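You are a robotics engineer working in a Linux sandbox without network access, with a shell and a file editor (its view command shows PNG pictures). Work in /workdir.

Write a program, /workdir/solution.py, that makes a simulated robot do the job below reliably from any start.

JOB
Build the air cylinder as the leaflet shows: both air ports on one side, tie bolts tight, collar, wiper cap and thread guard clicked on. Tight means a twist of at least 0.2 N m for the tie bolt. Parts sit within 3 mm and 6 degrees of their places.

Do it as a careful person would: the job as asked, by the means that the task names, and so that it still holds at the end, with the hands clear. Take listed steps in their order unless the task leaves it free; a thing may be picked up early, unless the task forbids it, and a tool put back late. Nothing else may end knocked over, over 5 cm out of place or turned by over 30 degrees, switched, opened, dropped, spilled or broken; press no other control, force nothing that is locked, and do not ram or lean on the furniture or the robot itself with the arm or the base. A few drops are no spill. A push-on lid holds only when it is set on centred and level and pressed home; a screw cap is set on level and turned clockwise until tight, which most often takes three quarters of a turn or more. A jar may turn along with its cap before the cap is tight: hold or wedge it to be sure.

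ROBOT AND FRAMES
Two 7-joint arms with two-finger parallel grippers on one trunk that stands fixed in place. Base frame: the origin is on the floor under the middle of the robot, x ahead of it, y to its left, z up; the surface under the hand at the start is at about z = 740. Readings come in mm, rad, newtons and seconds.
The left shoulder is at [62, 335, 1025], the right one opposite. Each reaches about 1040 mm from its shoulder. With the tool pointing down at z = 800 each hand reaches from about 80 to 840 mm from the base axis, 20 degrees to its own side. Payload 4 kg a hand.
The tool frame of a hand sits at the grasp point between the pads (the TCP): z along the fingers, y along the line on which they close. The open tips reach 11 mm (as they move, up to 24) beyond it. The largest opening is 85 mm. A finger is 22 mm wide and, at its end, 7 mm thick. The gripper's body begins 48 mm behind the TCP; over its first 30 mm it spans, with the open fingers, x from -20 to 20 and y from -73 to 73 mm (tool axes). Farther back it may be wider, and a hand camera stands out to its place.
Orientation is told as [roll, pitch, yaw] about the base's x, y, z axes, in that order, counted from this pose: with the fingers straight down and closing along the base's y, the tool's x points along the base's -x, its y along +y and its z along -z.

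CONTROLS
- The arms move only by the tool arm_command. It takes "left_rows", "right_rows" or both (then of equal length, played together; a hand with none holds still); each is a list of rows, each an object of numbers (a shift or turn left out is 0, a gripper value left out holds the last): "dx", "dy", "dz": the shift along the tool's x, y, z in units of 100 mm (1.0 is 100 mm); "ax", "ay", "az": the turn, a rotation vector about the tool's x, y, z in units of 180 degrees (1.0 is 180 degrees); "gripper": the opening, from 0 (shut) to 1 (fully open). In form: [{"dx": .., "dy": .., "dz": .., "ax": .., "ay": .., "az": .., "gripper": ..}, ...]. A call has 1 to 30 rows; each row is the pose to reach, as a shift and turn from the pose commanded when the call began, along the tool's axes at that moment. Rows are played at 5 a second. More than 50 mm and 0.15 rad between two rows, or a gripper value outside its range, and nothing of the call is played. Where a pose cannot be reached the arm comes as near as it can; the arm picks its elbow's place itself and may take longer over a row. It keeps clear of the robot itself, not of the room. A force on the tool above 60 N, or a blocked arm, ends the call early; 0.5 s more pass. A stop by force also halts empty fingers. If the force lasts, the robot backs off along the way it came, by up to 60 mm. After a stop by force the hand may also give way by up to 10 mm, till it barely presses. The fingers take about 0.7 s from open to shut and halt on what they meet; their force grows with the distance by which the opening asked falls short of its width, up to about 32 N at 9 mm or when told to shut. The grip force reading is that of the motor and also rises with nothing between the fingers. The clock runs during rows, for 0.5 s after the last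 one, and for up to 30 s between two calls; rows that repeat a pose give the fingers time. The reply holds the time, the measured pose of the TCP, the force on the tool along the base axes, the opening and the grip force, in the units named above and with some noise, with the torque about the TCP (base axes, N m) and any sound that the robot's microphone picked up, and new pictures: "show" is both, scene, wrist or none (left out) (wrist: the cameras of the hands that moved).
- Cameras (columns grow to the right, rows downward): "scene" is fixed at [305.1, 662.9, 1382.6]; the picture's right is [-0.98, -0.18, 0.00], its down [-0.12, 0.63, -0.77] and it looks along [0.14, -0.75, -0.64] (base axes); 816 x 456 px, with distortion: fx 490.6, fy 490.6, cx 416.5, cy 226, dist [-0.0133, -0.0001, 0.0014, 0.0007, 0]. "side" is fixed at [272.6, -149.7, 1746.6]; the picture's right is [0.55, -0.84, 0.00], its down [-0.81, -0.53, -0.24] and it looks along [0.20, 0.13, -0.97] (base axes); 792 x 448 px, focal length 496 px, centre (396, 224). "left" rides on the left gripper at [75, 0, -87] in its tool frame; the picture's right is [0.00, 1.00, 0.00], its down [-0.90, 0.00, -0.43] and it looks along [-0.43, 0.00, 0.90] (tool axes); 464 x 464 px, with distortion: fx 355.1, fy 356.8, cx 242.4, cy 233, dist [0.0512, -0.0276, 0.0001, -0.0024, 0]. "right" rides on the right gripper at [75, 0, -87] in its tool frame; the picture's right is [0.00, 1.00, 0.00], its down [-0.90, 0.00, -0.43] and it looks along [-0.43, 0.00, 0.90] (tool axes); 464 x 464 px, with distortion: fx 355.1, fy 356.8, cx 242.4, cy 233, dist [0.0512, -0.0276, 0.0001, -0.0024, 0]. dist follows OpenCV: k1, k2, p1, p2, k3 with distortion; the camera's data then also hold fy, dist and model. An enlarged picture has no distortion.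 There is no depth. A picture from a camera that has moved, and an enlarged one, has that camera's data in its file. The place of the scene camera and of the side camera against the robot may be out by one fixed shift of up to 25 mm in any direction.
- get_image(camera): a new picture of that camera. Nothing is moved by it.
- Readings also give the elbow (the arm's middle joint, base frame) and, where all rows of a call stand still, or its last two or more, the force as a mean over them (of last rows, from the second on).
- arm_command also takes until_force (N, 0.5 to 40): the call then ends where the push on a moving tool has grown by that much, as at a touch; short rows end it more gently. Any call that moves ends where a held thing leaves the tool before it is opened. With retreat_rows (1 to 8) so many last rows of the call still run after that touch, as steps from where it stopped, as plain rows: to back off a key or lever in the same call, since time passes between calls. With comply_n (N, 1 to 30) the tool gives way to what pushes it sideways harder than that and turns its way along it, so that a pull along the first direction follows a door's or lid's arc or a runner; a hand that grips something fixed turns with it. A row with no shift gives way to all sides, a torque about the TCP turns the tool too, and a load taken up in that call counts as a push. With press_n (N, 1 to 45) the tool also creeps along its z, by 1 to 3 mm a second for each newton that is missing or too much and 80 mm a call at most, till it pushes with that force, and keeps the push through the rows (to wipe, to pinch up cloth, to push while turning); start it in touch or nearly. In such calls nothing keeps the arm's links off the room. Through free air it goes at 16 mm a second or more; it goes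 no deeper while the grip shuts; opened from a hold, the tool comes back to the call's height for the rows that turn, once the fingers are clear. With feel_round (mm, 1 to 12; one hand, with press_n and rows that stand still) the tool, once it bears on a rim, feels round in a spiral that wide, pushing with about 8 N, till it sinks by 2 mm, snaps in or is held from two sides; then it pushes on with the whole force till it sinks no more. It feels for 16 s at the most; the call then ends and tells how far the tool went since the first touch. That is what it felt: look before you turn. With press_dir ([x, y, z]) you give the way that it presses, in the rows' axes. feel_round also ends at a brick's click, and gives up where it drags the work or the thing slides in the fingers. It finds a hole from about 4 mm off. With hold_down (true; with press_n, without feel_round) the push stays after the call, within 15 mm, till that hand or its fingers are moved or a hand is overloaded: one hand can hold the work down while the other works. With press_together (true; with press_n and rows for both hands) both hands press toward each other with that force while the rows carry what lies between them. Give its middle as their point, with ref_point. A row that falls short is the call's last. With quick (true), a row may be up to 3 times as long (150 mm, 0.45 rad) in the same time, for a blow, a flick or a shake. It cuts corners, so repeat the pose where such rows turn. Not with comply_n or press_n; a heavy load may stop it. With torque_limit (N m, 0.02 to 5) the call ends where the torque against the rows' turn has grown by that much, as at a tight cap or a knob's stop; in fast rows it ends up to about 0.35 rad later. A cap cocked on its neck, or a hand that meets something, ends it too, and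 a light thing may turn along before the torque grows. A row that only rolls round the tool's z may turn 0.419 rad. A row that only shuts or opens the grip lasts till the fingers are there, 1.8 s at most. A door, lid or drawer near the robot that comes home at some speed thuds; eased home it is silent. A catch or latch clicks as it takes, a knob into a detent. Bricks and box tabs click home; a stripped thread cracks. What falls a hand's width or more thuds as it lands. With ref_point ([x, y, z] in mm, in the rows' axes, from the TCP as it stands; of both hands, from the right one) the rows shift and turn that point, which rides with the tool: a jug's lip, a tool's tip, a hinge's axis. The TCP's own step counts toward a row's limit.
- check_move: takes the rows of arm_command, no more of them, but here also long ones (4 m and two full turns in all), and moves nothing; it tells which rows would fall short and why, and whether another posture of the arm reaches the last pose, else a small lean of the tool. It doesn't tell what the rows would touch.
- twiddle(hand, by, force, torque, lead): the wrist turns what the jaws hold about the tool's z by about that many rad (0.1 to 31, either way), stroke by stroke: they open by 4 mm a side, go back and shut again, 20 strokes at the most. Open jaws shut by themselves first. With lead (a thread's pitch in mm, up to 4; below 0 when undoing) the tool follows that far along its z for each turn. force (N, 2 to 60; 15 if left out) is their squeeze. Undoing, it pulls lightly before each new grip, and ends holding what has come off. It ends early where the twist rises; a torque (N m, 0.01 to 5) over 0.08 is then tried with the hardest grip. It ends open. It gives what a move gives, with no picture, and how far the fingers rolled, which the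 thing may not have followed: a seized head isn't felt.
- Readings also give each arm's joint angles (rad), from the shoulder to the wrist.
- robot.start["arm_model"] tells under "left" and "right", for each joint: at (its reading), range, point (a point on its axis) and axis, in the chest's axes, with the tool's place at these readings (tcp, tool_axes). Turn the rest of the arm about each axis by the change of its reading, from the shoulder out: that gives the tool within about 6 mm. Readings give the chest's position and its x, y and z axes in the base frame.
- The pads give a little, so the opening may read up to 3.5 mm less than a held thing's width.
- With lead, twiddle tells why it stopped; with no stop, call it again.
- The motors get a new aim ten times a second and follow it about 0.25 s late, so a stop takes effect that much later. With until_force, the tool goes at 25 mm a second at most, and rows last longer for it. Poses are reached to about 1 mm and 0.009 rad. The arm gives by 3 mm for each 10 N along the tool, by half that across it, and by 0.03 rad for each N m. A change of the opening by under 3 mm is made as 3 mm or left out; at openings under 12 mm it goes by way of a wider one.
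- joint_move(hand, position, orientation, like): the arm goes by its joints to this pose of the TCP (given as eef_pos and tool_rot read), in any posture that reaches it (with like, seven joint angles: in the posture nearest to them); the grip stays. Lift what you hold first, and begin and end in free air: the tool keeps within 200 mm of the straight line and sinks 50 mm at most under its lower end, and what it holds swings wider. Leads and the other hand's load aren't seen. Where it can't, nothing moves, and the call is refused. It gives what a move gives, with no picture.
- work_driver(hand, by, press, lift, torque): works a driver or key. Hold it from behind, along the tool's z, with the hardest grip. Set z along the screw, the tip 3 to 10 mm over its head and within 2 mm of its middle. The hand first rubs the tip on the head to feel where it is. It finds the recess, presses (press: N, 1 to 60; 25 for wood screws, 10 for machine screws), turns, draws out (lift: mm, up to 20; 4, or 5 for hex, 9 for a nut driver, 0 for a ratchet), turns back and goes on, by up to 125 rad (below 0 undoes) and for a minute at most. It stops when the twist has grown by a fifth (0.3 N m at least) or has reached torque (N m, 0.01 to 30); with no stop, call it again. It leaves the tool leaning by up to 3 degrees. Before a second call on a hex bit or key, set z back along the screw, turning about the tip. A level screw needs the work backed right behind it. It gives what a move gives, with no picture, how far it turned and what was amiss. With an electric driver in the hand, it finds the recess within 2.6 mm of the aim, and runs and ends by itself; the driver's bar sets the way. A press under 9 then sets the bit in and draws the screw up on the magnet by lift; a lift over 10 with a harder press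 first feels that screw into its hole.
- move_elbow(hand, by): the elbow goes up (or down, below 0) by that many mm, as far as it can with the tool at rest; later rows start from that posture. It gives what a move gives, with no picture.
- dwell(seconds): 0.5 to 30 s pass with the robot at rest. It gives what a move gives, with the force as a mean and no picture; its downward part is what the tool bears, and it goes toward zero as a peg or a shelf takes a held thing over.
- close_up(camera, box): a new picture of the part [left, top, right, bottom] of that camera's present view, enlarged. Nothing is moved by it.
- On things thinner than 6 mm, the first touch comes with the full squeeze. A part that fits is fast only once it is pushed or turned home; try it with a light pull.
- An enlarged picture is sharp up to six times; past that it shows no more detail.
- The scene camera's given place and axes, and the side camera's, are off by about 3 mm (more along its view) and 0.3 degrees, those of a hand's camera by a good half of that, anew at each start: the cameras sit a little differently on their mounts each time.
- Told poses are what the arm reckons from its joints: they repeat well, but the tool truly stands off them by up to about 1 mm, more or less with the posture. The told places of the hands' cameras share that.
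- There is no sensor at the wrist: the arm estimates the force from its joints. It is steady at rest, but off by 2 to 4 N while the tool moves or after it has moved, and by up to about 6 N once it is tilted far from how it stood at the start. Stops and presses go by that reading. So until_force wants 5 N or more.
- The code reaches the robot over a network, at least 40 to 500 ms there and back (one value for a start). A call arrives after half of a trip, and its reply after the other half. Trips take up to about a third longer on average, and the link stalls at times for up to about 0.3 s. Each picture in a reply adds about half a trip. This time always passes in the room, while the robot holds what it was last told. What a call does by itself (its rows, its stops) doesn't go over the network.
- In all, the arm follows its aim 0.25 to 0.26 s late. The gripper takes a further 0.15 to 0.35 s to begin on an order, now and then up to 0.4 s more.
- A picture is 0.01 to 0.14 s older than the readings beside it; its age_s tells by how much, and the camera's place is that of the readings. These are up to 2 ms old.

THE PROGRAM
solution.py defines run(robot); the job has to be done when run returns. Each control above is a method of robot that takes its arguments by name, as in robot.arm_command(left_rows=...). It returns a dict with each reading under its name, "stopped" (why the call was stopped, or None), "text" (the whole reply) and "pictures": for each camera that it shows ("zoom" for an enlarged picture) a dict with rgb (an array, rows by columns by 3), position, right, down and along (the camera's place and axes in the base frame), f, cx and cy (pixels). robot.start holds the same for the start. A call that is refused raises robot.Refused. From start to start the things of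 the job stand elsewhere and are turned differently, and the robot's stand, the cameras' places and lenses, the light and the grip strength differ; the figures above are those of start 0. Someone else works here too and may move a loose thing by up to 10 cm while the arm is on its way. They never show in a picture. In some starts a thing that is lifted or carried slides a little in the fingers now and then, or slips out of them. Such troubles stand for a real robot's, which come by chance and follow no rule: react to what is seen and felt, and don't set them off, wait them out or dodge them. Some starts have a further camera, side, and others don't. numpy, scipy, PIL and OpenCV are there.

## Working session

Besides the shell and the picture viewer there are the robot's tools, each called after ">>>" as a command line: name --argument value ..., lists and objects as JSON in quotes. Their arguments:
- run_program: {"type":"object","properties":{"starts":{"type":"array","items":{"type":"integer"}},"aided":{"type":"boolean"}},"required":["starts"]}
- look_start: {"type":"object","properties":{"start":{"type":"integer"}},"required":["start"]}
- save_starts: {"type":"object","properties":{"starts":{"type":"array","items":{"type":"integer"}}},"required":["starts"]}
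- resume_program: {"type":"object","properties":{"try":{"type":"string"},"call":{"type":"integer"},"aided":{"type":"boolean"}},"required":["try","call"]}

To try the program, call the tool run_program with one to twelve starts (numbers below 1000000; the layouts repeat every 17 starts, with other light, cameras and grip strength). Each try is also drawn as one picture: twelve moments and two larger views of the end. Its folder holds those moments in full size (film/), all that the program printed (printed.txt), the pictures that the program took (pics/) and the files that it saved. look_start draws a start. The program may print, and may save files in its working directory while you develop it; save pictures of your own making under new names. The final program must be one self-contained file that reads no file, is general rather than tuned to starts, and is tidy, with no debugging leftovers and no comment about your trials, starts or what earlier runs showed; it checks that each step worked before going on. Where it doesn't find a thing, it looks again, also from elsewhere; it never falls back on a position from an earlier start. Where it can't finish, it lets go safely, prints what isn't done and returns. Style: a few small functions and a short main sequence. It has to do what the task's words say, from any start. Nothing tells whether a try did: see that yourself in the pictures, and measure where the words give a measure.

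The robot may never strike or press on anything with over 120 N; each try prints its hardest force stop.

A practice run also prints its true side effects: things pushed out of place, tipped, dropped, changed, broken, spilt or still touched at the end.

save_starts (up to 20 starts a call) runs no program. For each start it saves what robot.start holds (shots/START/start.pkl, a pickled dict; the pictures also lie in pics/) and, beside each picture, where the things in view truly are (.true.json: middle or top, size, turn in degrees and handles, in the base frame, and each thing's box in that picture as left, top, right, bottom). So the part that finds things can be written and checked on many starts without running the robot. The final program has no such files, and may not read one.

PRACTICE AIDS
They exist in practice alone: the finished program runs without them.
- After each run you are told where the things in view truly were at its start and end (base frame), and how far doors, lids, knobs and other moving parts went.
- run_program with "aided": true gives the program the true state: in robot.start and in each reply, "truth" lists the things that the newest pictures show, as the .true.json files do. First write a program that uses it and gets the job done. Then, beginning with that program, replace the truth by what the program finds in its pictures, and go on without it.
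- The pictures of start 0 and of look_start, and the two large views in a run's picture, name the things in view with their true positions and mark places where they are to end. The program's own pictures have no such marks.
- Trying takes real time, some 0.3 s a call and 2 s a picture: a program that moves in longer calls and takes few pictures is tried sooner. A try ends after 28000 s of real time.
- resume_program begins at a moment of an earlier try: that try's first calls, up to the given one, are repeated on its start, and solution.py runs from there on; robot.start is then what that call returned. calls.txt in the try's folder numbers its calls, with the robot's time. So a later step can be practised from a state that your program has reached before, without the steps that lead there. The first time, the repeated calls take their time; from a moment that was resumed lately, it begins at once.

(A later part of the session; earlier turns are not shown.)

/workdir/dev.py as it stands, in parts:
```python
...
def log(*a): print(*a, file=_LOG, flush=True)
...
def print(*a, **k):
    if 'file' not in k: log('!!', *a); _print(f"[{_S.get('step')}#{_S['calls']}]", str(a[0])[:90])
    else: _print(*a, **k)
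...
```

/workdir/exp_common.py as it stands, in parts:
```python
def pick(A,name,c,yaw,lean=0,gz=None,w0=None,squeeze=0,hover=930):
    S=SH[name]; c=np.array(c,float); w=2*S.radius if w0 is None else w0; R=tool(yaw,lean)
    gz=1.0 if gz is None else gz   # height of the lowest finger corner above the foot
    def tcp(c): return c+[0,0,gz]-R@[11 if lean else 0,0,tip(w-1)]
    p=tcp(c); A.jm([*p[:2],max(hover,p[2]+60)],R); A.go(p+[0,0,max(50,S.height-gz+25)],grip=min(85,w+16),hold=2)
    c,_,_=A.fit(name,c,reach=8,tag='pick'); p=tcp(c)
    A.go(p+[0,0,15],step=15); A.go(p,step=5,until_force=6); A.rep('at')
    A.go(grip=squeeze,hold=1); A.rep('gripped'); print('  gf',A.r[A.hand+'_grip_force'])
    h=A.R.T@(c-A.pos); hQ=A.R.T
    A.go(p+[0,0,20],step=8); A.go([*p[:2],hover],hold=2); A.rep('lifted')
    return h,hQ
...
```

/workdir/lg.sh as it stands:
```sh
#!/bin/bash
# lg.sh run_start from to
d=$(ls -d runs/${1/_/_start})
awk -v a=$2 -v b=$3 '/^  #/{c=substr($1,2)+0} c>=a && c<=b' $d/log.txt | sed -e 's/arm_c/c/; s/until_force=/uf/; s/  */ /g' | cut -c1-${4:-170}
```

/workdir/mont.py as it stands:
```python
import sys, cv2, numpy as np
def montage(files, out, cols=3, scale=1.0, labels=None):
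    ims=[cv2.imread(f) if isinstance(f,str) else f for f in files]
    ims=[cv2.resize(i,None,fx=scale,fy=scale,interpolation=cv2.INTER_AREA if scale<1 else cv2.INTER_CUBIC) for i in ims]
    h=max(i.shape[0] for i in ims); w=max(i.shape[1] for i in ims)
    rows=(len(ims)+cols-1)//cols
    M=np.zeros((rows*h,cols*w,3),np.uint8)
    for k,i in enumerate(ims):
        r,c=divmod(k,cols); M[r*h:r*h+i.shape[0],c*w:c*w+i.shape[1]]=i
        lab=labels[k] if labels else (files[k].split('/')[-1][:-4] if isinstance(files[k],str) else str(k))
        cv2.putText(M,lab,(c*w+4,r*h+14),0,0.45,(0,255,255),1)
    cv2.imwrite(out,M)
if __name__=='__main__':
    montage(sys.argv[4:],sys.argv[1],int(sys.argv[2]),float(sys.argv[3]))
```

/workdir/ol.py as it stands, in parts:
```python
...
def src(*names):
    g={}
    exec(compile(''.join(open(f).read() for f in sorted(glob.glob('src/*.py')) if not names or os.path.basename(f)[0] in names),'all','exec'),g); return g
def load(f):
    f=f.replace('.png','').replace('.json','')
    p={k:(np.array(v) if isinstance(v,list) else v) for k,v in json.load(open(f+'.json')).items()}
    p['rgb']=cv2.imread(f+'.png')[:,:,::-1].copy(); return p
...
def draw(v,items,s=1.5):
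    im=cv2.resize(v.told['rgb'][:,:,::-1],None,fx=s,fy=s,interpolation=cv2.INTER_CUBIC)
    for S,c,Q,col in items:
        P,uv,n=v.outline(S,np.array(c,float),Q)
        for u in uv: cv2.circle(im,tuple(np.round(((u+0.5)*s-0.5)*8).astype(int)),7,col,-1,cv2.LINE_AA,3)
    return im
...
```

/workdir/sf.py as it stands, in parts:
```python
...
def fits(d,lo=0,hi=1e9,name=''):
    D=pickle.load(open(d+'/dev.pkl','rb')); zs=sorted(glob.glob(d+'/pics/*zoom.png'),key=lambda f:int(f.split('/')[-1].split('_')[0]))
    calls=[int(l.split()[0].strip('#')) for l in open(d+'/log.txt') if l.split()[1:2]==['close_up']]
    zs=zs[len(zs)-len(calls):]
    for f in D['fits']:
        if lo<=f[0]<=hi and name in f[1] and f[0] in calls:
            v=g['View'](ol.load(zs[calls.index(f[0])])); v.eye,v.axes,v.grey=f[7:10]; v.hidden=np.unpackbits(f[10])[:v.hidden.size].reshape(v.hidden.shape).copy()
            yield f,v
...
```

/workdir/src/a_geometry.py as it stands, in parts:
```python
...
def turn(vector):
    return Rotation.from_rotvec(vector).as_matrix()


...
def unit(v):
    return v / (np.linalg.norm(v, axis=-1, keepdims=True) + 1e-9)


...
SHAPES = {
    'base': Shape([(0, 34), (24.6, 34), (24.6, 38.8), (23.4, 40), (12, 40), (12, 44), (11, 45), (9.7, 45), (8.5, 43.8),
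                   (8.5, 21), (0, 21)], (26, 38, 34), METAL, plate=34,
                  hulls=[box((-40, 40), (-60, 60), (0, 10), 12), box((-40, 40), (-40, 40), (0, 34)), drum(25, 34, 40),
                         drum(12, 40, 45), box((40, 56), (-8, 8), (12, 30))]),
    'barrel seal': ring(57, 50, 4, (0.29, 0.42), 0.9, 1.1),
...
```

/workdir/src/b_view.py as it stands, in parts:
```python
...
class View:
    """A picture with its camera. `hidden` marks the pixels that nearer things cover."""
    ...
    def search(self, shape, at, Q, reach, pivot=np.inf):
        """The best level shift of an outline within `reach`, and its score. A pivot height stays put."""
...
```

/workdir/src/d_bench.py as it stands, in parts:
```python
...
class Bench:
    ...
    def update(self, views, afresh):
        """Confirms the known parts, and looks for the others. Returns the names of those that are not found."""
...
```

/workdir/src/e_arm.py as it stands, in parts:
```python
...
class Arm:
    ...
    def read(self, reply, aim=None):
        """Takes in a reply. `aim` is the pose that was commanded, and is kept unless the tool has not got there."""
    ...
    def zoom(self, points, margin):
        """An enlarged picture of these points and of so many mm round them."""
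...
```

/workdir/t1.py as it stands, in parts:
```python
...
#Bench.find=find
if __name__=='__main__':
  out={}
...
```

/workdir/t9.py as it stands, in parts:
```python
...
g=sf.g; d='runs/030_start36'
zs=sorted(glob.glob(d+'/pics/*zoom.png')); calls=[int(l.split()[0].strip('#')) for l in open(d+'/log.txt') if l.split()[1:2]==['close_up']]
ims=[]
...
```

>>> run_program --starts '[38,39,40,41]'

```text
start 38: the program ran to its end; ended at 2019 s after 853 calls; force stops 0; side effects: none; picture: runs/035_start38/film.png
truly, at the start (base frame, mm): cylinder base middle [511.0, 95.0, 762.0], turned -87.0 degrees; barrel seal middle [565.0, -40.0, 755.0], turned -90.0 degrees; bumper ring middle [408.0, 100.0, 744.0], turned 74.0 degrees; piston rod middle [652.0, -382.0, 828.0], turned -77.0 degrees; piston seal middle [443.0, -246.0, 744.0], turned -174.0 degrees; guide ring middle [708.0, -248.0, 745.0], turned -53.0 degrees; magnet ring middle [384.0, 309.0, 744.0], turned -19.0 degrees; piston seal middle [360.0, -102.0, 744.0], turned 129.0 degrees; piston disc middle [619.0, -42.0, 744.0], turned -139.0 degrees; cylinder barrel middle [455.0, -39.0, 788.0], turned 113.0 degrees; stepped seal middle [488.0, 236.0, 745.0], turned -136.0 degrees; cylinder head middle [337.0, -360.0, 759.0], turned -37.0 degrees; guide bush middle [388.0, -179.0, 753.0], turned -98.0 degrees; tie bolt middle [566.0, -111.0, 826.0], turned -90.0 degrees; tie bolt middle [566.0, -167.0, 826.0], turned -90.0 degrees; tie bolt middle [566.0, -223.0, 826.0], turned -90.0 degrees
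truly, at the end (base frame, mm): cylinder base middle [511.0, 95.0, 762.0], turned -87.0 degrees; barrel seal middle [519.0, 95.0, 776.0], turned -132.0 degrees; bumper ring middle [519.0, 95.0, 784.0], turned 84.0 degrees; piston rod middle [519.0, 95.0, 852.0], turned -29.0 degrees; piston seal middle [519.0, 95.0, 825.0], turned -22.0 degrees; guide ring middle [519.0, 95.0, 808.0], turned 116.0 degrees; magnet ring middle [519.0, 94.0, 817.0], turned 134.0 degrees; piston seal middle [519.0, 95.0, 798.0], turned -108.0 degrees; piston disc middle [519.0, 95.0, 834.0], turned -127.0 degrees; cylinder barrel middle [519.0, 95.0, 826.0], turned -123.0 degrees; stepped seal middle [519.0, 94.0, 873.0], turned -13.0 degrees; cylinder head middle [511.0, 94.0, 890.0], turned -87.0 degrees; guide bush middle [388.0, -179.0, 753.0], turned -98.0 degrees; tie bolt middle [547.0, 127.0, 851.0], turned -119.0 degrees; tie bolt middle [551.0, 67.0, 851.0], turned -86.0 degrees; tie bolt middle [491.0, 64.0, 850.0], turned -117.0 degrees
[14#452] Trouble: the tie bolt is not home
[15#485] Trouble: the fingers missed the tie bolt
[16#587] Trouble: the tie bolt is not seen on the cylinder
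[16#622] Trouble: the tie bolt is not where it was
[16#658] Trouble: the tie bolt is not where it was
[16#698] Trouble: the fingers missed the tie bolt
[16#738] Trouble: the fingers missed the tie bolt
[16#774] Trouble: the tie bolt is not where it was
[16#810] Trouble: the tie bolt is not where it was
[16#850] Trouble: the fingers missed the tie bolt
[16#850] Not done: set in tie bolt 4; tighten the tie bolts; mount the guide bush; mount the wiper 
t 2018.5 real 932 calls 853

start 39: the program ran to its end; ended at 2377 s after 924 calls; force stops 0; side effects: none; picture: runs/035_start39/film.png
truly, at the start (base frame, mm): cylinder base middle [597.0, 66.0, 762.0], turned -64.0 degrees; barrel seal middle [715.0, -90.0, 755.0], turned -90.0 degrees; bumper ring middle [537.0, 331.0, 744.0], turned -171.0 degrees; piston rod middle [591.0, -359.0, 828.0], turned -151.0 degrees; piston seal middle [483.0, -33.0, 744.0], turned -8.0 degrees; guide ring middle [766.0, -68.0, 745.0], turned 139.0 degrees; magnet ring middle [460.0, 156.0, 744.0], turned -128.0 degrees; piston seal middle [595.0, -69.0, 744.0], turned 47.0 degrees; piston disc middle [529.0, -212.0, 744.0], turned -19.0 degrees; cylinder barrel middle [758.0, 49.0, 788.0], turned -148.0 degrees; stepped seal middle [594.0, 224.0, 745.0], turned 74.0 degrees; cylinder head middle [850.0, -350.0, 759.0], turned -144.0 degrees; guide bush middle [533.0, -151.0, 753.0], turned -175.0 degrees; tie bolt middle [716.0, -161.0, 826.0], turned -90.0 degrees; tie bolt middle [716.0, -217.0, 826.0], turned -90.0 degrees; tie bolt middle [716.0, -273.0, 826.0], turned -90.0 degrees
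truly, at the end (base frame, mm): cylinder base middle [597.0, 66.0, 762.0], turned -64.0 degrees; barrel seal middle [604.0, 70.0, 776.0], turned -109.0 degrees; bumper ring middle [604.0, 70.0, 784.0], turned 128.0 degrees; piston rod middle [604.0, 70.0, 852.0], turned -105.0 degrees; piston seal middle [604.0, 70.0, 798.0], turned 6.0 degrees; guide ring middle [603.0, 70.0, 808.0], turned -123.0 degrees; magnet ring middle [603.0, 70.0, 817.0], turned 80.0 degrees; piston seal middle [604.0, 70.0, 825.0], turned 47.0 degrees; piston disc middle [604.0, 70.0, 834.0], turned 124.0 degrees; cylinder barrel middle [603.0, 70.0, 826.0], turned -107.0 degrees; stepped seal middle [604.0, 70.0, 873.0], turned -127.0 degrees; cylinder head middle [596.0, 66.0, 891.0], turned -64.0 degrees; guide bush middle [533.0, -151.0, 753.0], turned -175.0 degrees; tie bolt middle [618.0, 110.0, 851.0], turned -77.0 degrees; tie bolt middle [715.0, -214.0, 826.0], turned -91.0 degrees; tie bolt middle [788.0, -258.0, 748.0], turned -55.0 degrees
[12#418] Trouble: the head slipped out of the fingers
[12#463] Trouble: the head slipped out of the fingers
[14#571] Trouble: the right hand falls short of its goal
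[15#683] Trouble: the tie bolt does not go in
[15#724] Trouble: the tie bolt is not where it was
[15#757] Trouble: the tie bolt is not where it was
[15#790] Trouble: the tie bolt is not where it was
[15#823] Trouble: the tie bolt is not where it was
[15#856] Trouble: the tie bolt is not where it was
[15#889] Trouble: the tie bolt is not where it was
[15#922] Trouble: the tie bolt is not where it was
[15#922] Not done: set in tie bolt 3; set in tie bolt 4; tighten the tie bolts; mount the guide bus
t 2376.5 real 1073 calls 924

start 40: the program did not end by itself; ended at 2128 s after 789 calls; force stops 0; side effects: none; picture: runs/035_start40/film.png
truly, at the start (base frame, mm): cylinder base middle [616.0, -235.0, 762.0], turned -60.0 degrees; barrel seal middle [715.0, -40.0, 755.0], turned -90.0 degrees; bumper ring middle [491.0, 211.0, 744.0], turned -171.0 degrees; piston rod middle [697.0, -440.0, 812.0], turned 86.0 degrees; piston seal middle [474.0, 279.0, 744.0], turned -176.0 degrees; guide ring middle [827.0, -166.0, 745.0], turned 28.0 degrees; magnet ring middle [560.0, 293.0, 744.0], turned 78.0 degrees; piston seal middle [453.0, -362.0, 744.0], turned 173.0 degrees; piston disc middle [745.0, 93.0, 744.0], turned -77.0 degrees; cylinder barrel middle [739.0, 298.0, 788.0], turned -8.0 degrees; stepped seal middle [624.0, -3.0, 745.0], turned -37.0 degrees; cylinder head middle [461.0, -18.0, 759.0], turned -176.0 degrees; guide bush middle [750.0, 202.0, 753.0], turned 72.0 degrees; tie bolt middle [716.0, -111.0, 826.0], turned -90.0 degrees; tie bolt middle [716.0, -167.0, 826.0], turned -90.0 degrees; tie bolt middle [716.0, -223.0, 826.0], turned -90.0 degrees
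truly, at the end (base frame, mm): cylinder base middle [432.0, 117.0, 762.0], turned -60.0 degrees; barrel seal middle [438.0, 121.0, 776.0], turned 0.0 degrees; bumper ring middle [439.0, 121.0, 784.0], turned -35.0 degrees; piston rod middle [439.0, 121.0, 852.0], turned -78.0 degrees; piston seal middle [439.0, 120.0, 825.0], turned -49.0 degrees; guide ring middle [439.0, 121.0, 808.0], turned 85.0 degrees; magnet ring middle [438.0, 121.0, 817.0], turned -117.0 degrees; piston seal middle [439.0, 121.0, 798.0], turned 53.0 degrees; piston disc middle [439.0, 121.0, 834.0], turned -34.0 degrees; cylinder barrel middle [717.0, 145.0, 769.0], turned -111.0 degrees; stepped seal middle [624.0, -2.0, 745.0], turned -37.0 degrees; cylinder head middle [461.0, -18.0, 759.0], turned -176.0 degrees; guide bush middle [750.0, 202.0, 753.0], turned 72.0 degrees; tie bolt middle [716.0, -111.0, 826.0], turned -90.0 degrees; tie bolt middle [716.0, -167.0, 826.0], turned -90.0 degrees; tie bolt middle [716.0, -223.0, 826.0], turned -90.0 degrees
[0#26] Trouble: not found: piston rod
[0#96] Trouble: the base slipped out of the fingers
[0#131] Trouble: the base slipped out of the fingers
[3#260] Trouble: the piston rod is not where it was
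[3#302] Trouble: the fingers missed the piston rod
[3#344] Trouble: the fingers missed the piston rod
[3#382] Trouble: the piston rod is not where it was
[3#424] Trouble: the fingers missed the piston rod
[3#466] Trouble: the fingers missed the piston rod
[3#504] Trouble: the piston rod is not where it was
[10#777] Trouble: the barrel slipped out of the fingers

start 41: the program ran to its end; ended at 1910 s after 765 calls; force stops 0; side effects: none; picture: runs/035_start41/film.png
truly, at the start (base frame, mm): cylinder base middle [623.0, -25.0, 762.0], turned 171.0 degrees; barrel seal middle [715.0, -140.0, 755.0], turned -90.0 degrees; bumper ring middle [465.0, -129.0, 744.0], turned 85.0 degrees; piston rod middle [492.0, -518.0, 828.0], turned 138.0 degrees; piston seal middle [505.0, 38.0, 744.0], turned 45.0 degrees; guide ring middle [574.0, -188.0, 745.0], turned 134.0 degrees; magnet ring middle [649.0, 181.0, 744.0], turned -76.0 degrees; piston seal middle [661.0, -139.0, 744.0], turned -95.0 degrees; piston disc middle [515.0, 125.0, 744.0], turned -92.0 degrees; cylinder barrel middle [750.0, 185.0, 788.0], turned 44.0 degrees; stepped seal middle [640.0, 95.0, 745.0], turned 109.0 degrees; cylinder head middle [630.0, -445.0, 759.0], turned -70.0 degrees; guide bush middle [623.0, -315.0, 753.0], turned 179.0 degrees; tie bolt middle [716.0, -211.0, 826.0], turned -90.0 degrees; tie bolt middle [716.0, -267.0, 826.0], turned -90.0 degrees; tie bolt middle [716.0, -323.0, 826.0], turned -90.0 degrees
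truly, at the end (base frame, mm): cylinder base middle [439.0, -34.0, 762.0], turned 169.0 degrees; barrel seal middle [437.0, -42.0, 776.0], turned 136.0 degrees; bumper ring middle [438.0, -42.0, 784.0], turned 86.0 degrees; piston rod middle [436.0, -42.0, 852.0], turned 96.0 degrees; piston seal middle [436.0, -42.0, 798.0], turned 35.0 degrees; guide ring middle [436.0, -42.0, 808.0], turned 108.0 degrees; magnet ring middle [436.0, -42.0, 817.0], turned 93.0 degrees; piston seal middle [437.0, -42.0, 825.0], turned 135.0 degrees; piston disc middle [437.0, -42.0, 835.0], turned -30.0 degrees; cylinder barrel middle [436.0, -43.0, 826.0], turned -48.0 degrees; stepped seal middle [436.0, -42.0, 873.0], turned 138.0 degrees; cylinder head middle [438.0, -35.0, 890.0], turned 165.0 degrees; guide bush middle [623.0, -315.0, 753.0], turned 179.0 degrees; tie bolt middle [716.0, -211.0, 826.0], turned -90.0 degrees; tie bolt middle [716.0, -267.0, 826.0], turned -90.0 degrees; tie bolt middle [414.0, -6.0, 850.0], turned -70.0 degrees
[14#487] Trouble: the tie bolt is not home
[14#513] Trouble: the tie bolt is not home
[14#563] Trouble: the tie bolt is not home
[14#589] Trouble: the tie bolt is not home
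[14#646] Trouble: the tie bolt is not home
[14#672] Trouble: the tie bolt is not home
[14#737] Trouble: the tie bolt is not home
[14#763] Trouble: the tie bolt is not home
[14#763] Not done: set in tie bolt 2; set in tie bolt 3; set in tie bolt 4; tighten the tie bolts; 
t 1910.0 real 978 calls 765
```

```bash
cd /workdir; tail -5 runs/035_start40/printed.txt | cut -c1-300; tail -4 runs/035_start40/log.txt | cut -c1-400; echo; ./lg.sh 035_40 88 96 130;  ./lg.sh 035_40 125 131 130; ./lg.sh 035_40 768 777 130; echo; ./lg.sh 035_39 408 418 130; ./lg.sh 035_39 455 463 130
```

```text
[3#382] Trouble: the piston rod is not where it was
[3#424] Trouble: the fingers missed the piston rod
[3#466] Trouble: the fingers missed the piston rod
[3#504] Trouble: the piston rod is not where it was
[10#777] Trouble: the barrel slipped out of the fingers
  #785 get_image left
  #786 joint l t2121.0 n0  p[419.0, -80.3, 1079.0] F[1.2, 0.5, 0.6] w85.0
  #787 arm_c l t2122.3 n2 until_force=12 p[419.5, -80.1, 1078.8] F[1.3, 0.4, 0.5] w85.0
  #788 get_image left

 #88 c r t278.9 n5 uf12 p[624.7, -230.1, 824.6] F[1.0, 0.4, -0.9] w85.0
 #89 close_up right
 fit base [ 622.86 -231. 740.02] moved [-2.14 -0.94 0.02] rot [ -0. -0. -149.5] score 0.79 col 0.98 vis 1.00
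 #90 c r t280.9 n2 p[622.3, -231.4, 815.2] F[1.3, 0.1, 0.0] w85.0
 #91 c r t284.3 n13 uf6 p[622.3, -230.9, 769.4] F[0.1, 0.7, -1.3] w85.0
 #92 c r t286.6 n4 p[622.8, -230.5, 769.6] F[2.9, -0.4, 0.0] w80.0
 #93 c r t288.7 n6 p[622.2, -231.3, 789.0] F[-0.4, 0.0, -11.5] w80.0
 #94 c r t291.1 n4 p[623.0, -230.6, 825.0] F[1.4, 1.7, -12.0] w80.0
>> put goal [437.5 121.5 740. ] entry 740
 #95 c r t293.1 n6 p[622.8, -231.2, 961.3] F[0.7, 0.2, -0.9] w29.6 STOP stopped in row 5 (right hand): the held thing left the too
 #96 c r t296.5 n4 p[622.9, -231.5, 960.1] F[1.0, 0.5, -0.7] w85.0
!! Trouble: the base slipped out of the fingers
 #125 c r t366.7 n5 uf12 p[621.7, -230.4, 823.9] F[0.6, 0.7, -0.1] w85.0
 #126 close_up right
 fit base [ 622.39 -230.57 739.98] moved [ 0.71 -0.05 -0.02] rot [ -0. -0. -150.] score 0.79 col 0.98 vis 1.00
 #127 c r t368.6 n2 p[621.9, -230.7, 813.8] F[0.5, 0.1, -0.3] w85.0
 #128 c r t372.1 n13 uf6 p[622.5, -230.7, 768.8] F[0.2, 0.4, 0.1] w85.0
 #129 c r t374.1 n4 p[622.2, -229.6, 769.2] F[0.3, 0.3, 1.0] w80.0
 #130 c r t376.1 n6 p[623.3, -230.8, 790.8] F[0.1, 0.9, 2.0] w69.8 STOP stopped in row 6 (right hand): the held thing left the too
 #131 c r t378.7 n4 p[624.0, -230.1, 793.9] F[0.8, -0.7, -0.6] w85.0
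!! Trouble: the base slipped out of the fingers
 #768 c l t2082.8 n12 uf6 p[738.1, 298.7, 844.1] F[-1.2, -0.1, 0.8] w71.0
 #769 c l t2084.9 n4 p[738.3, 298.6, 844.3] F[-1.3, -0.8, 0.5] w56.6
 #770 c l t2086.9 n6 p[739.0, 298.8, 865.1] F[-0.9, 0.4, -0.5] w56.6
 #771 c l t2088.6 n4 p[738.6, 299.0, 894.8] F[-1.8, 0.0, -0.8] w56.6
>> put goal [438.54 121.08 778. ] entry 940
 #772 c l t2090.1 n3 p[738.7, 299.1, 936.9] F[-1.1, -0.7, -1.0] w56.6
 #773 c l t2091.5 n3 p[738.8, 298.9, 979.9] F[-0.9, -0.3, -1.2] w56.6
 #774 c l t2093.0 n3 p[738.9, 298.6, 1022.3] F[-1.7, -0.1, -1.3] w56.6
 #775 c l t2094.4 n3 p[738.4, 298.6, 1064.6] F[-0.6, -0.4, -0.8] w56.6
 #776 joint l t2096.2 n0 p[718.9, 267.1, 1070.1] F[0.4, -2.8, 0.4] w13.7 STOP stopped (left hand): the held thing left the tool; t
 #777 c l t2098.9 n4 p[718.1, 270.0, 1070.1] F[-0.8, 0.0, -0.1] w65.1
!! Trouble: the barrel slipped out of the fingers
>> survey 

 #408 joint r t1107.7 n0 p[849.4, -355.9, 973.7] F[-1.4, 1.2, 1.7] w85.2
 #409 c r t1110.0 n2 uf12 p[849.6, -356.4, 941.3] F[-1.3, -0.2, 2.4] w48.4
 #410 c r t1112.3 n2 uf12 p[849.3, -356.2, 908.6] F[-1.4, 0.1, 1.6] w48.4
 #411 c r t1114.6 n2 uf12 p[848.8, -356.1, 876.2] F[0.7, -0.1, 1.5] w48.4
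 #412 c r t1116.9 n2 uf12 p[849.3, -356.8, 843.7] F[-2.2, 1.3, 2.2] w48.4
 #413 close_up right
 fit head [ 854.41 -356.74 739.75] moved [ 0.04 -0.73 -0.25] rot [ -0. -0. 125.7] score 0.77 col 0.97 vis 0.88
 #414 c r t1119.0 n2 p[849.0, -357.1, 834.2] F[-1.3, -0.2, 0.9] w48.4
 #415 c r t1122.2 n12 uf6 p[849.0, -357.3, 793.6] F[-1.0, -0.1, 1.8] w48.4
 #416 c r t1124.4 n4 p[849.1, -357.5, 794.0] F[-0.4, -0.2, 1.6] w33.5
 #417 c r t1126.4 n6 p[849.6, -357.7, 813.9] F[-2.3, 0.5, 0.7] w22.0 STOP stopped in row 6 (right hand): the held thing left the t
 #418 c r t1128.6 n4 p[849.5, -357.7, 813.9] F[-2.3, 0.5, 0.7] w41.6
!! Trouble: the head slipped out of the fingers
>> survey 
 #455 close_up right
 fit head [ 854. -357.27 739.62] moved [ 0.42 -1.25 -0.38] rot [ -0. -0. 127.6] score 0.75 col 0.98 vis 0.83
 #456 c r t1217.0 n2 p[849.3, -357.8, 834.5] F[-0.8, 0.9, 1.9] w48.0
 #457 c r t1220.2 n12 uf6 p[849.1, -358.4, 793.8] F[-0.6, 0.3, 2.3] w48.0
 #458 c r t1222.2 n4 p[849.5, -358.0, 794.2] F[-0.9, 0.8, 1.6] w33.5
 #459 c r t1224.2 n6 p[849.4, -357.6, 813.5] F[-2.2, 0.7, -2.1] w33.5
 #460 c r t1225.8 n4 p[849.0, -357.5, 843.2] F[-0.7, -0.7, -1.5] w33.5
>> put goal [604.43 69.37 871. ] entry 940
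 #461 c r t1227.8 n6 p[848.6, -357.7, 1015.4] F[-0.6, 0.3, -1.5] w33.5
 #462 joint r t1229.8 n0 p[824.6, -256.4, 1016.1] F[-0.4, 2.8, 1.7] w0.0 STOP stopped (right hand): the held thing left the tool; 
 #463 c r t1232.0 n4 p[825.3, -261.7, 1016.6] F[-0.8, -0.7, 3.5] w41.6
!! Trouble: the head slipped out of the fingers
>> survey 
```

```bash
cd /workdir && f(){ ./lg.sh $1 $2 $3 135 | grep -v "close_up\|joint\|uf12\|>> measure"; }; f 035_38 404 452 | grep -v "#.* n[2346] p"; echo ......; f 035_38 568 587 | grep -v "#.* n[2346] p"
```

```text
>> put goal [490.74 62.52 770. ] entry 897
 fit tie bolt [485.1 57.79 908.93] moved [-5.85 -5.4 0.31] rot [ -1.8 2.2 -27. ] score 0.41 col 0.96 vis 0.64
<< load [-19.83 -1. 173.61] world tilt [ 1.5 -0.6 -27. ]
 fit head [519.63 94.51 871.66] moved [0.43 0.52 0.66] rot [ -0. -0. -177.1] score 0.72 col 0.96 vis 0.94
 #413 c r t1041.8 n30 uf6 p[489.4, 61.7, 987.5] F[0.2, -0.2, -0.1] w24.8
 #414 c r t1045.6 n16 uf6 p[488.8, 61.5, 944.8] F[0.6, 0.3, 0.8] w24.8 STOP stopped in row 16 (right hand): the force on the tool chang
 #416 c r t1049.0 n5 p[488.4, 61.6, 969.9] F[-0.5, 1.2, -2.6] w38.4
>> inspect 
 fit head [519.69 94.17 870.6 ] moved [ 0.06 -0.34 -0.4 ] rot [ -0. -0. -177.1] score 0.65 col 0.75 vis 0.88
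 fit tie bolt [488.38 52.1 768.27] moved [ -2.79 -11.07 -1.73] rot [ -4.5 0.9 -177.3] score 0.53 col 0.99 vis 0.48
<< inspect (array([ -2.89, -10.57, -1.73]), array([-4.5, 0.9, -0.3]))
 judged 0.25 dz 0.0 col 0.99 vis 0.50
==== step 14 mount ('tie bolt', 30, 2) call 420 t 1057.6 real 440
>> pick tie bolt [ 564.5 -114.5 745. ] right cost 0.9 lean 0.3 rise 0
 fit tie bolt [ 566.65 -112.82 746.43] moved [2.15 1.68 1.43] rot [0. 0. 0.] score 0.34 col 0.98 vis 1.00
 #425 c r t1074.5 n12 uf6 p[565.2, -119.1, 922.2] F[0.1, -0.1, 0.0] w38.4
>> put goal [548.11 125.68 770. ] entry 897
 fit tie bolt [548.19 127.38 908.89] moved [ 0.09 2. -0.73] rot [ 0.8 0.3 -26.8] score 0.59 col 0.91 vis 0.92
<< load [-47.62 -1.7 170.15] world tilt [ 0.1 0.8 -26.9]
 fit head [519.84 94.11 871.09] moved [ 0.15 -0.07 0.09] rot [ -0. 0. -177.1] score 0.75 col 0.98 vis 0.17
 #436 c r t1091.3 n30 uf6 p[542.8, 121.5, 1074.2] F[-0.3, -1.2, 1.8] w24.8 STOP stopped in row 5 (right hand): the force on the tool ch
 #437 c r t1108.5 n9 press_n=8 p[544.1, 122.2, 1071.8] F[0.2, -0.5, 7.9] w24.8
 #438 c r t1109.7 n30 uf6 p[544.2, 122.3, 1073.4] F[-1.0, -0.8, 2.0] w24.8 STOP stopped in row 3 (right hand): the force on the tool ch
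 fit tie bolt [548.65 126.69 907.54] moved [-0.65 0.3 0.68] rot [ 0.4 0.3 -27. ] score 0.60 col 0.91 vis 0.94
<< load [-47.5 -2.3 169.46] world tilt [ 0.4 0.3 -27. ]
 fit head [518.95 94.17 871.33] moved [-0.74 -0. 0.33] rot [ -0. 0. -177.2] score 0.79 col 0.68 vis 0.14
 #444 c r t1119.2 n30 uf6 p[542.2, 120.7, 987.4] F[-0.8, -0.4, -0.8] w24.8
 #445 c r t1123.0 n16 uf6 p[542.6, 122.1, 946.5] F[0.0, 0.7, 3.7] w24.4
 #447 c r t1126.5 n5 p[542.5, 120.5, 969.1] F[-0.2, -0.4, -0.9] w38.4
>> inspect 
 fit head [518.88 94.43 870.39] moved [-0.81 0.26 -0.61] rot [ -0. -0. -176.4] score 0.67 col 0.83 vis 0.80
 fit tie bolt [545.56 114.43 769.3 ] moved [ -2.19 -11.11 -2.2 ] rot [ -4.5 0.9 -176.5] score 0.52 col 0.99 vis 0.48
<< inspect (array([ -1.39, -11.81, -0.7 ]), array([-4.5, 0.9, -0.1]))
 judged 0.26 dz 1.5 col 0.99 vis 0.50
!! Trouble: the tie bolt is not home
>> survey 
......
 #568 c l t1384.7 n9 press_n=8 p[484.7, 128.1, 1071.6] F[-1.9, -4.0, 8.2] w24.4
 #569 c l t1386.0 n30 uf6 p[484.9, 128.0, 1072.5] F[-1.1, -3.9, 3.5] w24.4 STOP stopped in row 3 (left hand): the force on the tool cha
 fit tie bolt [488.65 120.72 909.77] moved [ 0.91 -2.22 2.1 ] rot [-0.7 -0.6 3.7] score 0.54 col 0.96 vis 0.92
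<< load [-64.99 0.25 161.27] world tilt [-0.7 -0.6 3.7]
 fit head [519.39 95.34 871.33] moved [1.2 0.09 0.33] rot [ -0. -0. -177.] score 0.67 col 0.95 vis 0.55
 #575 c l t1395.5 n30 uf6 p[484.8, 131.5, 986.3] F[-0.8, -0.5, 1.5] w24.4
 #576 c l t1399.3 n16 uf6 p[484.4, 133.2, 942.9] F[-0.1, 2.1, 4.9] w24.4
 #578 c l t1403.3 n5 p[483.8, 131.2, 966.6] F[-0.8, -2.9, -1.6] w38.4
>> inspect 
 fit head [518.66 94.94 871.72] moved [-0.72 -0.41 0.72] rot [ 0. -0. -176.9] score 0.55 col 0.99 vis 0.55
 fit head [519.35 95.19 871.41] moved [0.69 0.25 0.41] rot [ -0. 0. -177.] score 0.43 col 1.00 vis 0.52
<< inspect None
 judged 0.02 dz 46.5 col 0.66 vis 0.68
!! Trouble: the tie bolt is not seen on the cylinder
>> survey 
```

```bash
cd /workdir && f(){ ./lg.sh $1 $2 $3 135 | grep -v "close_up\|joint\|uf12\|>> measure"; }; grep "====" runs/035_start41/log.txt | tail -4; f 035_41 415 487 | grep -v "#.* n[2346] p"
```

```text
==== step 11 mount ('stepped seal', 128) call 384 t 999.7 real 402
==== step 12 mount ('head', 131) call 406 t 1057.6 real 429
==== step 13 mount ('tie bolt', 30, 0) call 434 t 1143.8 real 466
==== step 14 mount ('tie bolt', 30, 2) call 461 t 1212.6 real 498
 fit head [ 637.06 -442.64 740.04] moved [-2.49 -1.05 0.04] rot [ 0. 0. -159.7] score 0.68 col 1.00 vis 0.98
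 #417 c r t1098.9 n12 uf6 p[637.0, -442.3, 791.8] F[-2.3, 0.3, 0.9] w48.0
>> put goal [437.09 -40.87 871. ] entry 940
 fit head [436.58 -41.46 951.85] moved [-0.32 -0.57 -0.28] rot [-0.2 -0.1 80.5] score 0.68 col 0.60 vis 0.83
<< load [-0.4 0.17 52.55] world tilt [-0.2 -0.1 80.5]
 fit base [437.22 -41.1 739.69] moved [ 0.13 -0.22 -0.31] rot [-0. -0. 80.2] score 0.80 col 0.87 vis 0.23
 #427 c r t1125.7 n27 uf6 p[437.7, -41.0, 923.3] F[0.0, 0.4, 1.0] w33.5
 #429 c r t1129.9 n5 p[437.6, -41.2, 947.6] F[-2.2, -0.1, 0.4] w48.4
>> inspect 
 fit base [436.81 -40.97 739.91] moved [-0.4 0.12 -0.09] rot [-0. 0. 80.2] score 0.64 col 0.78 vis 0.32
 fit head [437.42 -41.31 871.09] moved [0.1 0.06 0.09] rot [-0. -0.1 80.6] score 0.65 col 1.00 vis 0.87
<< inspect (array([ 0.6 , -0.34, 0.09]), array([-0. , -0.1, 0.4]))
 judged 0.57 dz 0.0 col 0.99 vis 0.87
==== step 13 mount ('tie bolt', 30, 0) call 434 t 1143.8 real 466
>> pick tie bolt [ 716. -325.5 745. ] right cost 0.9 lean 0.0 rise 0
 fit tie bolt [ 715.6 -323.92 743.66] moved [-0.4 1.58 -1.34] rot [-0. 0. 0.] score 0.58 col 1.00 vis 0.69
 #439 c r t1163.2 n12 uf6 p[715.7, -323.9, 917.1] F[-0.3, 1.5, 0.1] w38.4
>> put goal [412.12 -6.47 770. ] entry 897
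 fit tie bolt [414.82 -12.25 908.66] moved [ 2.77 -5.28 -0.41] rot [-2.4 -1.2 20.7] score 0.64 col 0.00 vis 0.42
<< load [ -3.6 0.94 174.09] world tilt [ 0.4 0.7 20.7]
 fit head [437.64 -41.37 870.9 ] moved [ 0.83 -0.4 -0.1 ] rot [-0. -0. 80.5] score 0.76 col 0.99 vis 0.99
 #453 c r t1189.8 n30 uf6 p[413.5, -7.3, 987.2] F[-2.2, 1.7, 0.1] w24.8
 #454 c r t1193.8 n16 uf6 p[413.1, -5.8, 942.3] F[-2.1, 2.4, 0.1] w24.8
 #456 c r t1197.5 n5 p[413.7, -7.0, 967.5] F[-1.8, 0.2, -0.8] w38.4
>> inspect 
 fit head [436.93 -41.36 871.12] moved [-0.71 0.02 0.12] rot [-0. -0. 80.3] score 0.58 col 0.87 vis 0.88
 fit tie bolt [413.68 -6.38 769.93] moved [ 1.39 -0.14 1.43] rot [-0.1 -0.9 80.3] score 0.35 col 1.00 vis 0.48
<< inspect (array([ 1.29, 0.36, -0.07]), array([-0.1, -0.9, -0. ]))
 judged 0.24 dz -1.5 col 1.00 vis 0.48
==== step 14 mount ('tie bolt', 30, 2) call 461 t 1212.6 real 498
>> pick tie bolt [ 716. -381.5 745. ] right cost 0.9 lean 0.07 rise 0
 fit tie bolt [ 715.99 -379.16 744.4 ] moved [-0.01 2.34 -0.6 ] rot [ 0. -0. -0.] score 0.37 col 1.00 vis 0.73
 #466 c r t1227.5 n12 uf6 p[714.5, -379.5, 918.1] F[-1.4, 0.2, -1.0] w39.3
>> put goal [461.47 -75.97 770. ] entry 897
 fit tie bolt [466.79 -80.63 907.66] moved [ 5.77 -5.55 -1.24] rot [ -1.9 -2.3 -54.4] score 0.51 col 0.99 vis 0.44
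<< load [-13.12 -1.47 175.04] world tilt [ 1. -0.1 -54.4]
 fit head [437.29 -41.74 870.52] moved [ 0.36 -0.38 -0.48] rot [-0. 0. 80.2] score 0.78 col 0.96 vis 0.68
 #480 c r t1256.9 n30 uf6 p[461.2, -75.1, 987.4] F[-1.2, 1.3, -1.0] w24.8
 #481 c r t1261.1 n16 uf6 p[460.8, -73.7, 943.6] F[-2.6, 1.4, -0.6] w24.8 STOP stopped in row 16 (right hand): the force on the tool ch
 #483 c r t1265.0 n5 p[460.8, -74.0, 969.0] F[-1.7, -1.0, -0.2] w38.7
>> inspect 
 fit head [437.09 -41.32 870.29] moved [-0.2 0.41 -0.71] rot [-0. -0. 80.3] score 0.66 col 0.69 vis 0.78
 fit tie bolt [458.49 -87.23 768.84] moved [ -3.01 -11.18 0.34] rot [-4.6 1.2 80.3] score 0.47 col 0.99 vis 0.47
<< inspect (array([ -3.11, -11.28, -1.16]), array([-4.6, 1.2, -0. ]))
 judged 0.23 dz -1.5 col 1.00 vis 0.47
!! Trouble: the tie bolt is not home
>> survey 
```

```bash
cd /workdir && cat > t12.py <<'EOF'
# bolt tip searches
from ol import *
import pickle,sys,re
g=src(); globals().update(g)
def cases(d):
    D=pickle.load(open(d+'/dev.pkl','rb')); zs=sorted(glob.glob(d+'/pics/*zoom.png'),key=lambda f:int(f.split('/')[-1].split('_')[0]))
    L=open(d+'/log.txt').read().split('\n'); calls=[int(l.split()[0].strip('#')) for l in L if l.split()[1:2]==['close_up']]
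    zs=zs[len(zs)-len(calls):]; st=list(D['states'].values())[-1]
    for i,l in enumerate(L):
        if l.startswith('>> measure_load') and 'tie bolt' in L[i+2] and 'close_up' in L[i+3] and 'load' in L[i+4]:
            c=int(L[i+1].split()[0].strip('#')); hand=L[i+1].split()[2]; f=[f for f in D['fits'] if f[0]==c][0]
            corr,grey=[np.array(x) for x in st['arms'][hand=='right'][:2]]
            nxt=[x for x in L[i+5:i+14] if 'until_force=6' in x][0]; miss='STOP' in nxt and ' n30 ' in nxt and float(re.search(r'p\[.*?, .*?, (.*?)\]',nxt).group(1))>1040
            yield c,f,View(load(zs[calls.index(c)]),corr,grey),View(load(zs[calls.index(c+1)]),corr,grey),miss
if __name__=='__main__':
  ims,labs=[],[]
  for d in ('runs/035_start38','runs/035_start39','runs/035_start41'):
    for c,f,v0,v,miss in cases(d):
        S=SHAPES['tie bolt']; knob=f[4]+154*f[5][:,2]; Q0=f[3]
        foot,sc=v.search(S,knob-154*Q0[:,2],Q0,10,pivot=154); Q=turn(np.cross(Q0[:,2],unit(knob-foot)))@Q0
        if miss or len(ims)%4==3: ims.append(draw(v,[(S,knob-154*Q[:,2],Q,(0,255,0))],1.0)); labs.append(f'{d[-2:]} #{c} {"MISS" if miss else "ok"} {sc:.2f}')
        print(d[-2:],c,miss,round(sc,2),end='; ')
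  montage(ims[:12],'m1.png',4,0.8,labs)
EOF
python3 t12.py
```

```text
38 409 False 0.29; 38 432 True 0.56; 38 440 False 0.53; 38 536 False 0.54; 38 563 True 0.42; 38 571 False 0.42; 39 534 False 0.34; 39 557 True 0.44; Traceback (most recent call last):
  File "/workdir/t12.py", line 18, in <module>
    for c,f,v0,v,miss in cases(d):
                         ~~~~~^^^
  File "/workdir/t12.py", line 13, in cases
    nxt=[x for x in L[i+5:i+14] if 'until_force=6' in x][0]; miss='STOP' in nxt and ' n30 ' in nxt and float(re.search(r'p\[.*?, .*?, (.*?)\]',nxt).group(1))>1040
        ~~~~~~~~~~~~~~~~~~~~~~~~~~~~~~~~~~~~~~~~~~~~~~~~^^^
IndexError: list index out of range
```

View /workdir/m1.png

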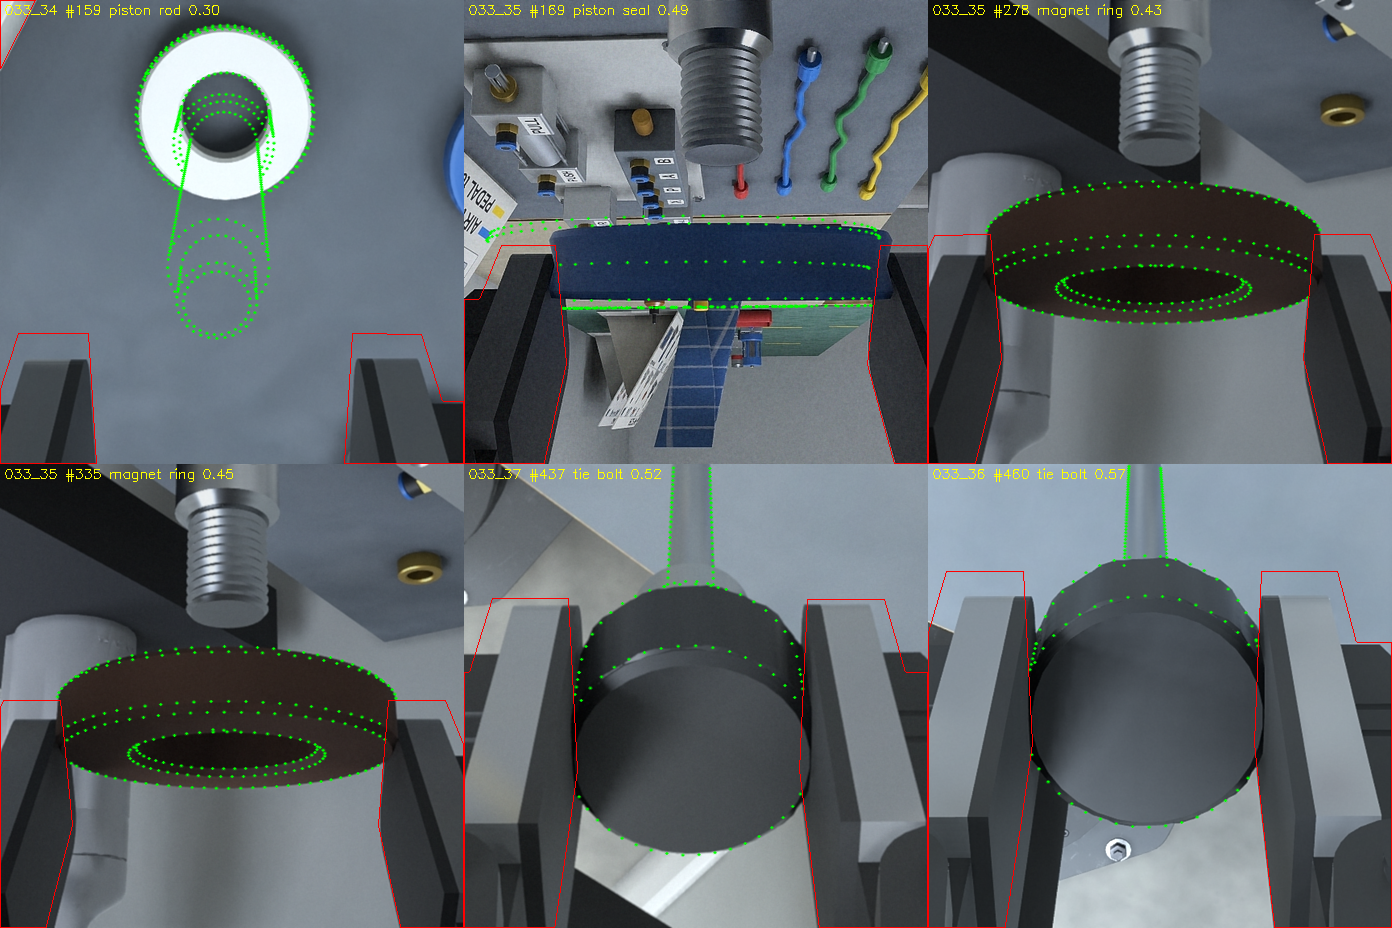

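```bash
cd /workdir && sed -i "s/nxt=\[x for x in L\[i+5:i+14\] if 'until_force=6' in x\]\[0\]/nxt=([x for x in L[i+5:i+14] if 'until_force=6' in x]+[''])[0]/" t12.py && python3 t12.py
```

```text
38 409 False 0.29; 38 432 True 0.56; 38 440 False 0.53; 38 536 False 0.54; 38 563 True 0.42; 38 571 False 0.42; 39 534 False 0.34; 39 557 True 0.44; 39 565 False 0.53; 39 623 False 0.38; 39 632 False 0.47; 39 660 True 0.46; 39 668 True 0.38; 39 676 True 0.49; 41 449 False 0.53; 41 476 False 0.56; 41 551 False 0.46; 41 627 True 0.41; 41 635 False 0.6; 41 710 True 0.41; 41 718 True 0.6; 41 726 False 0.63; 
```

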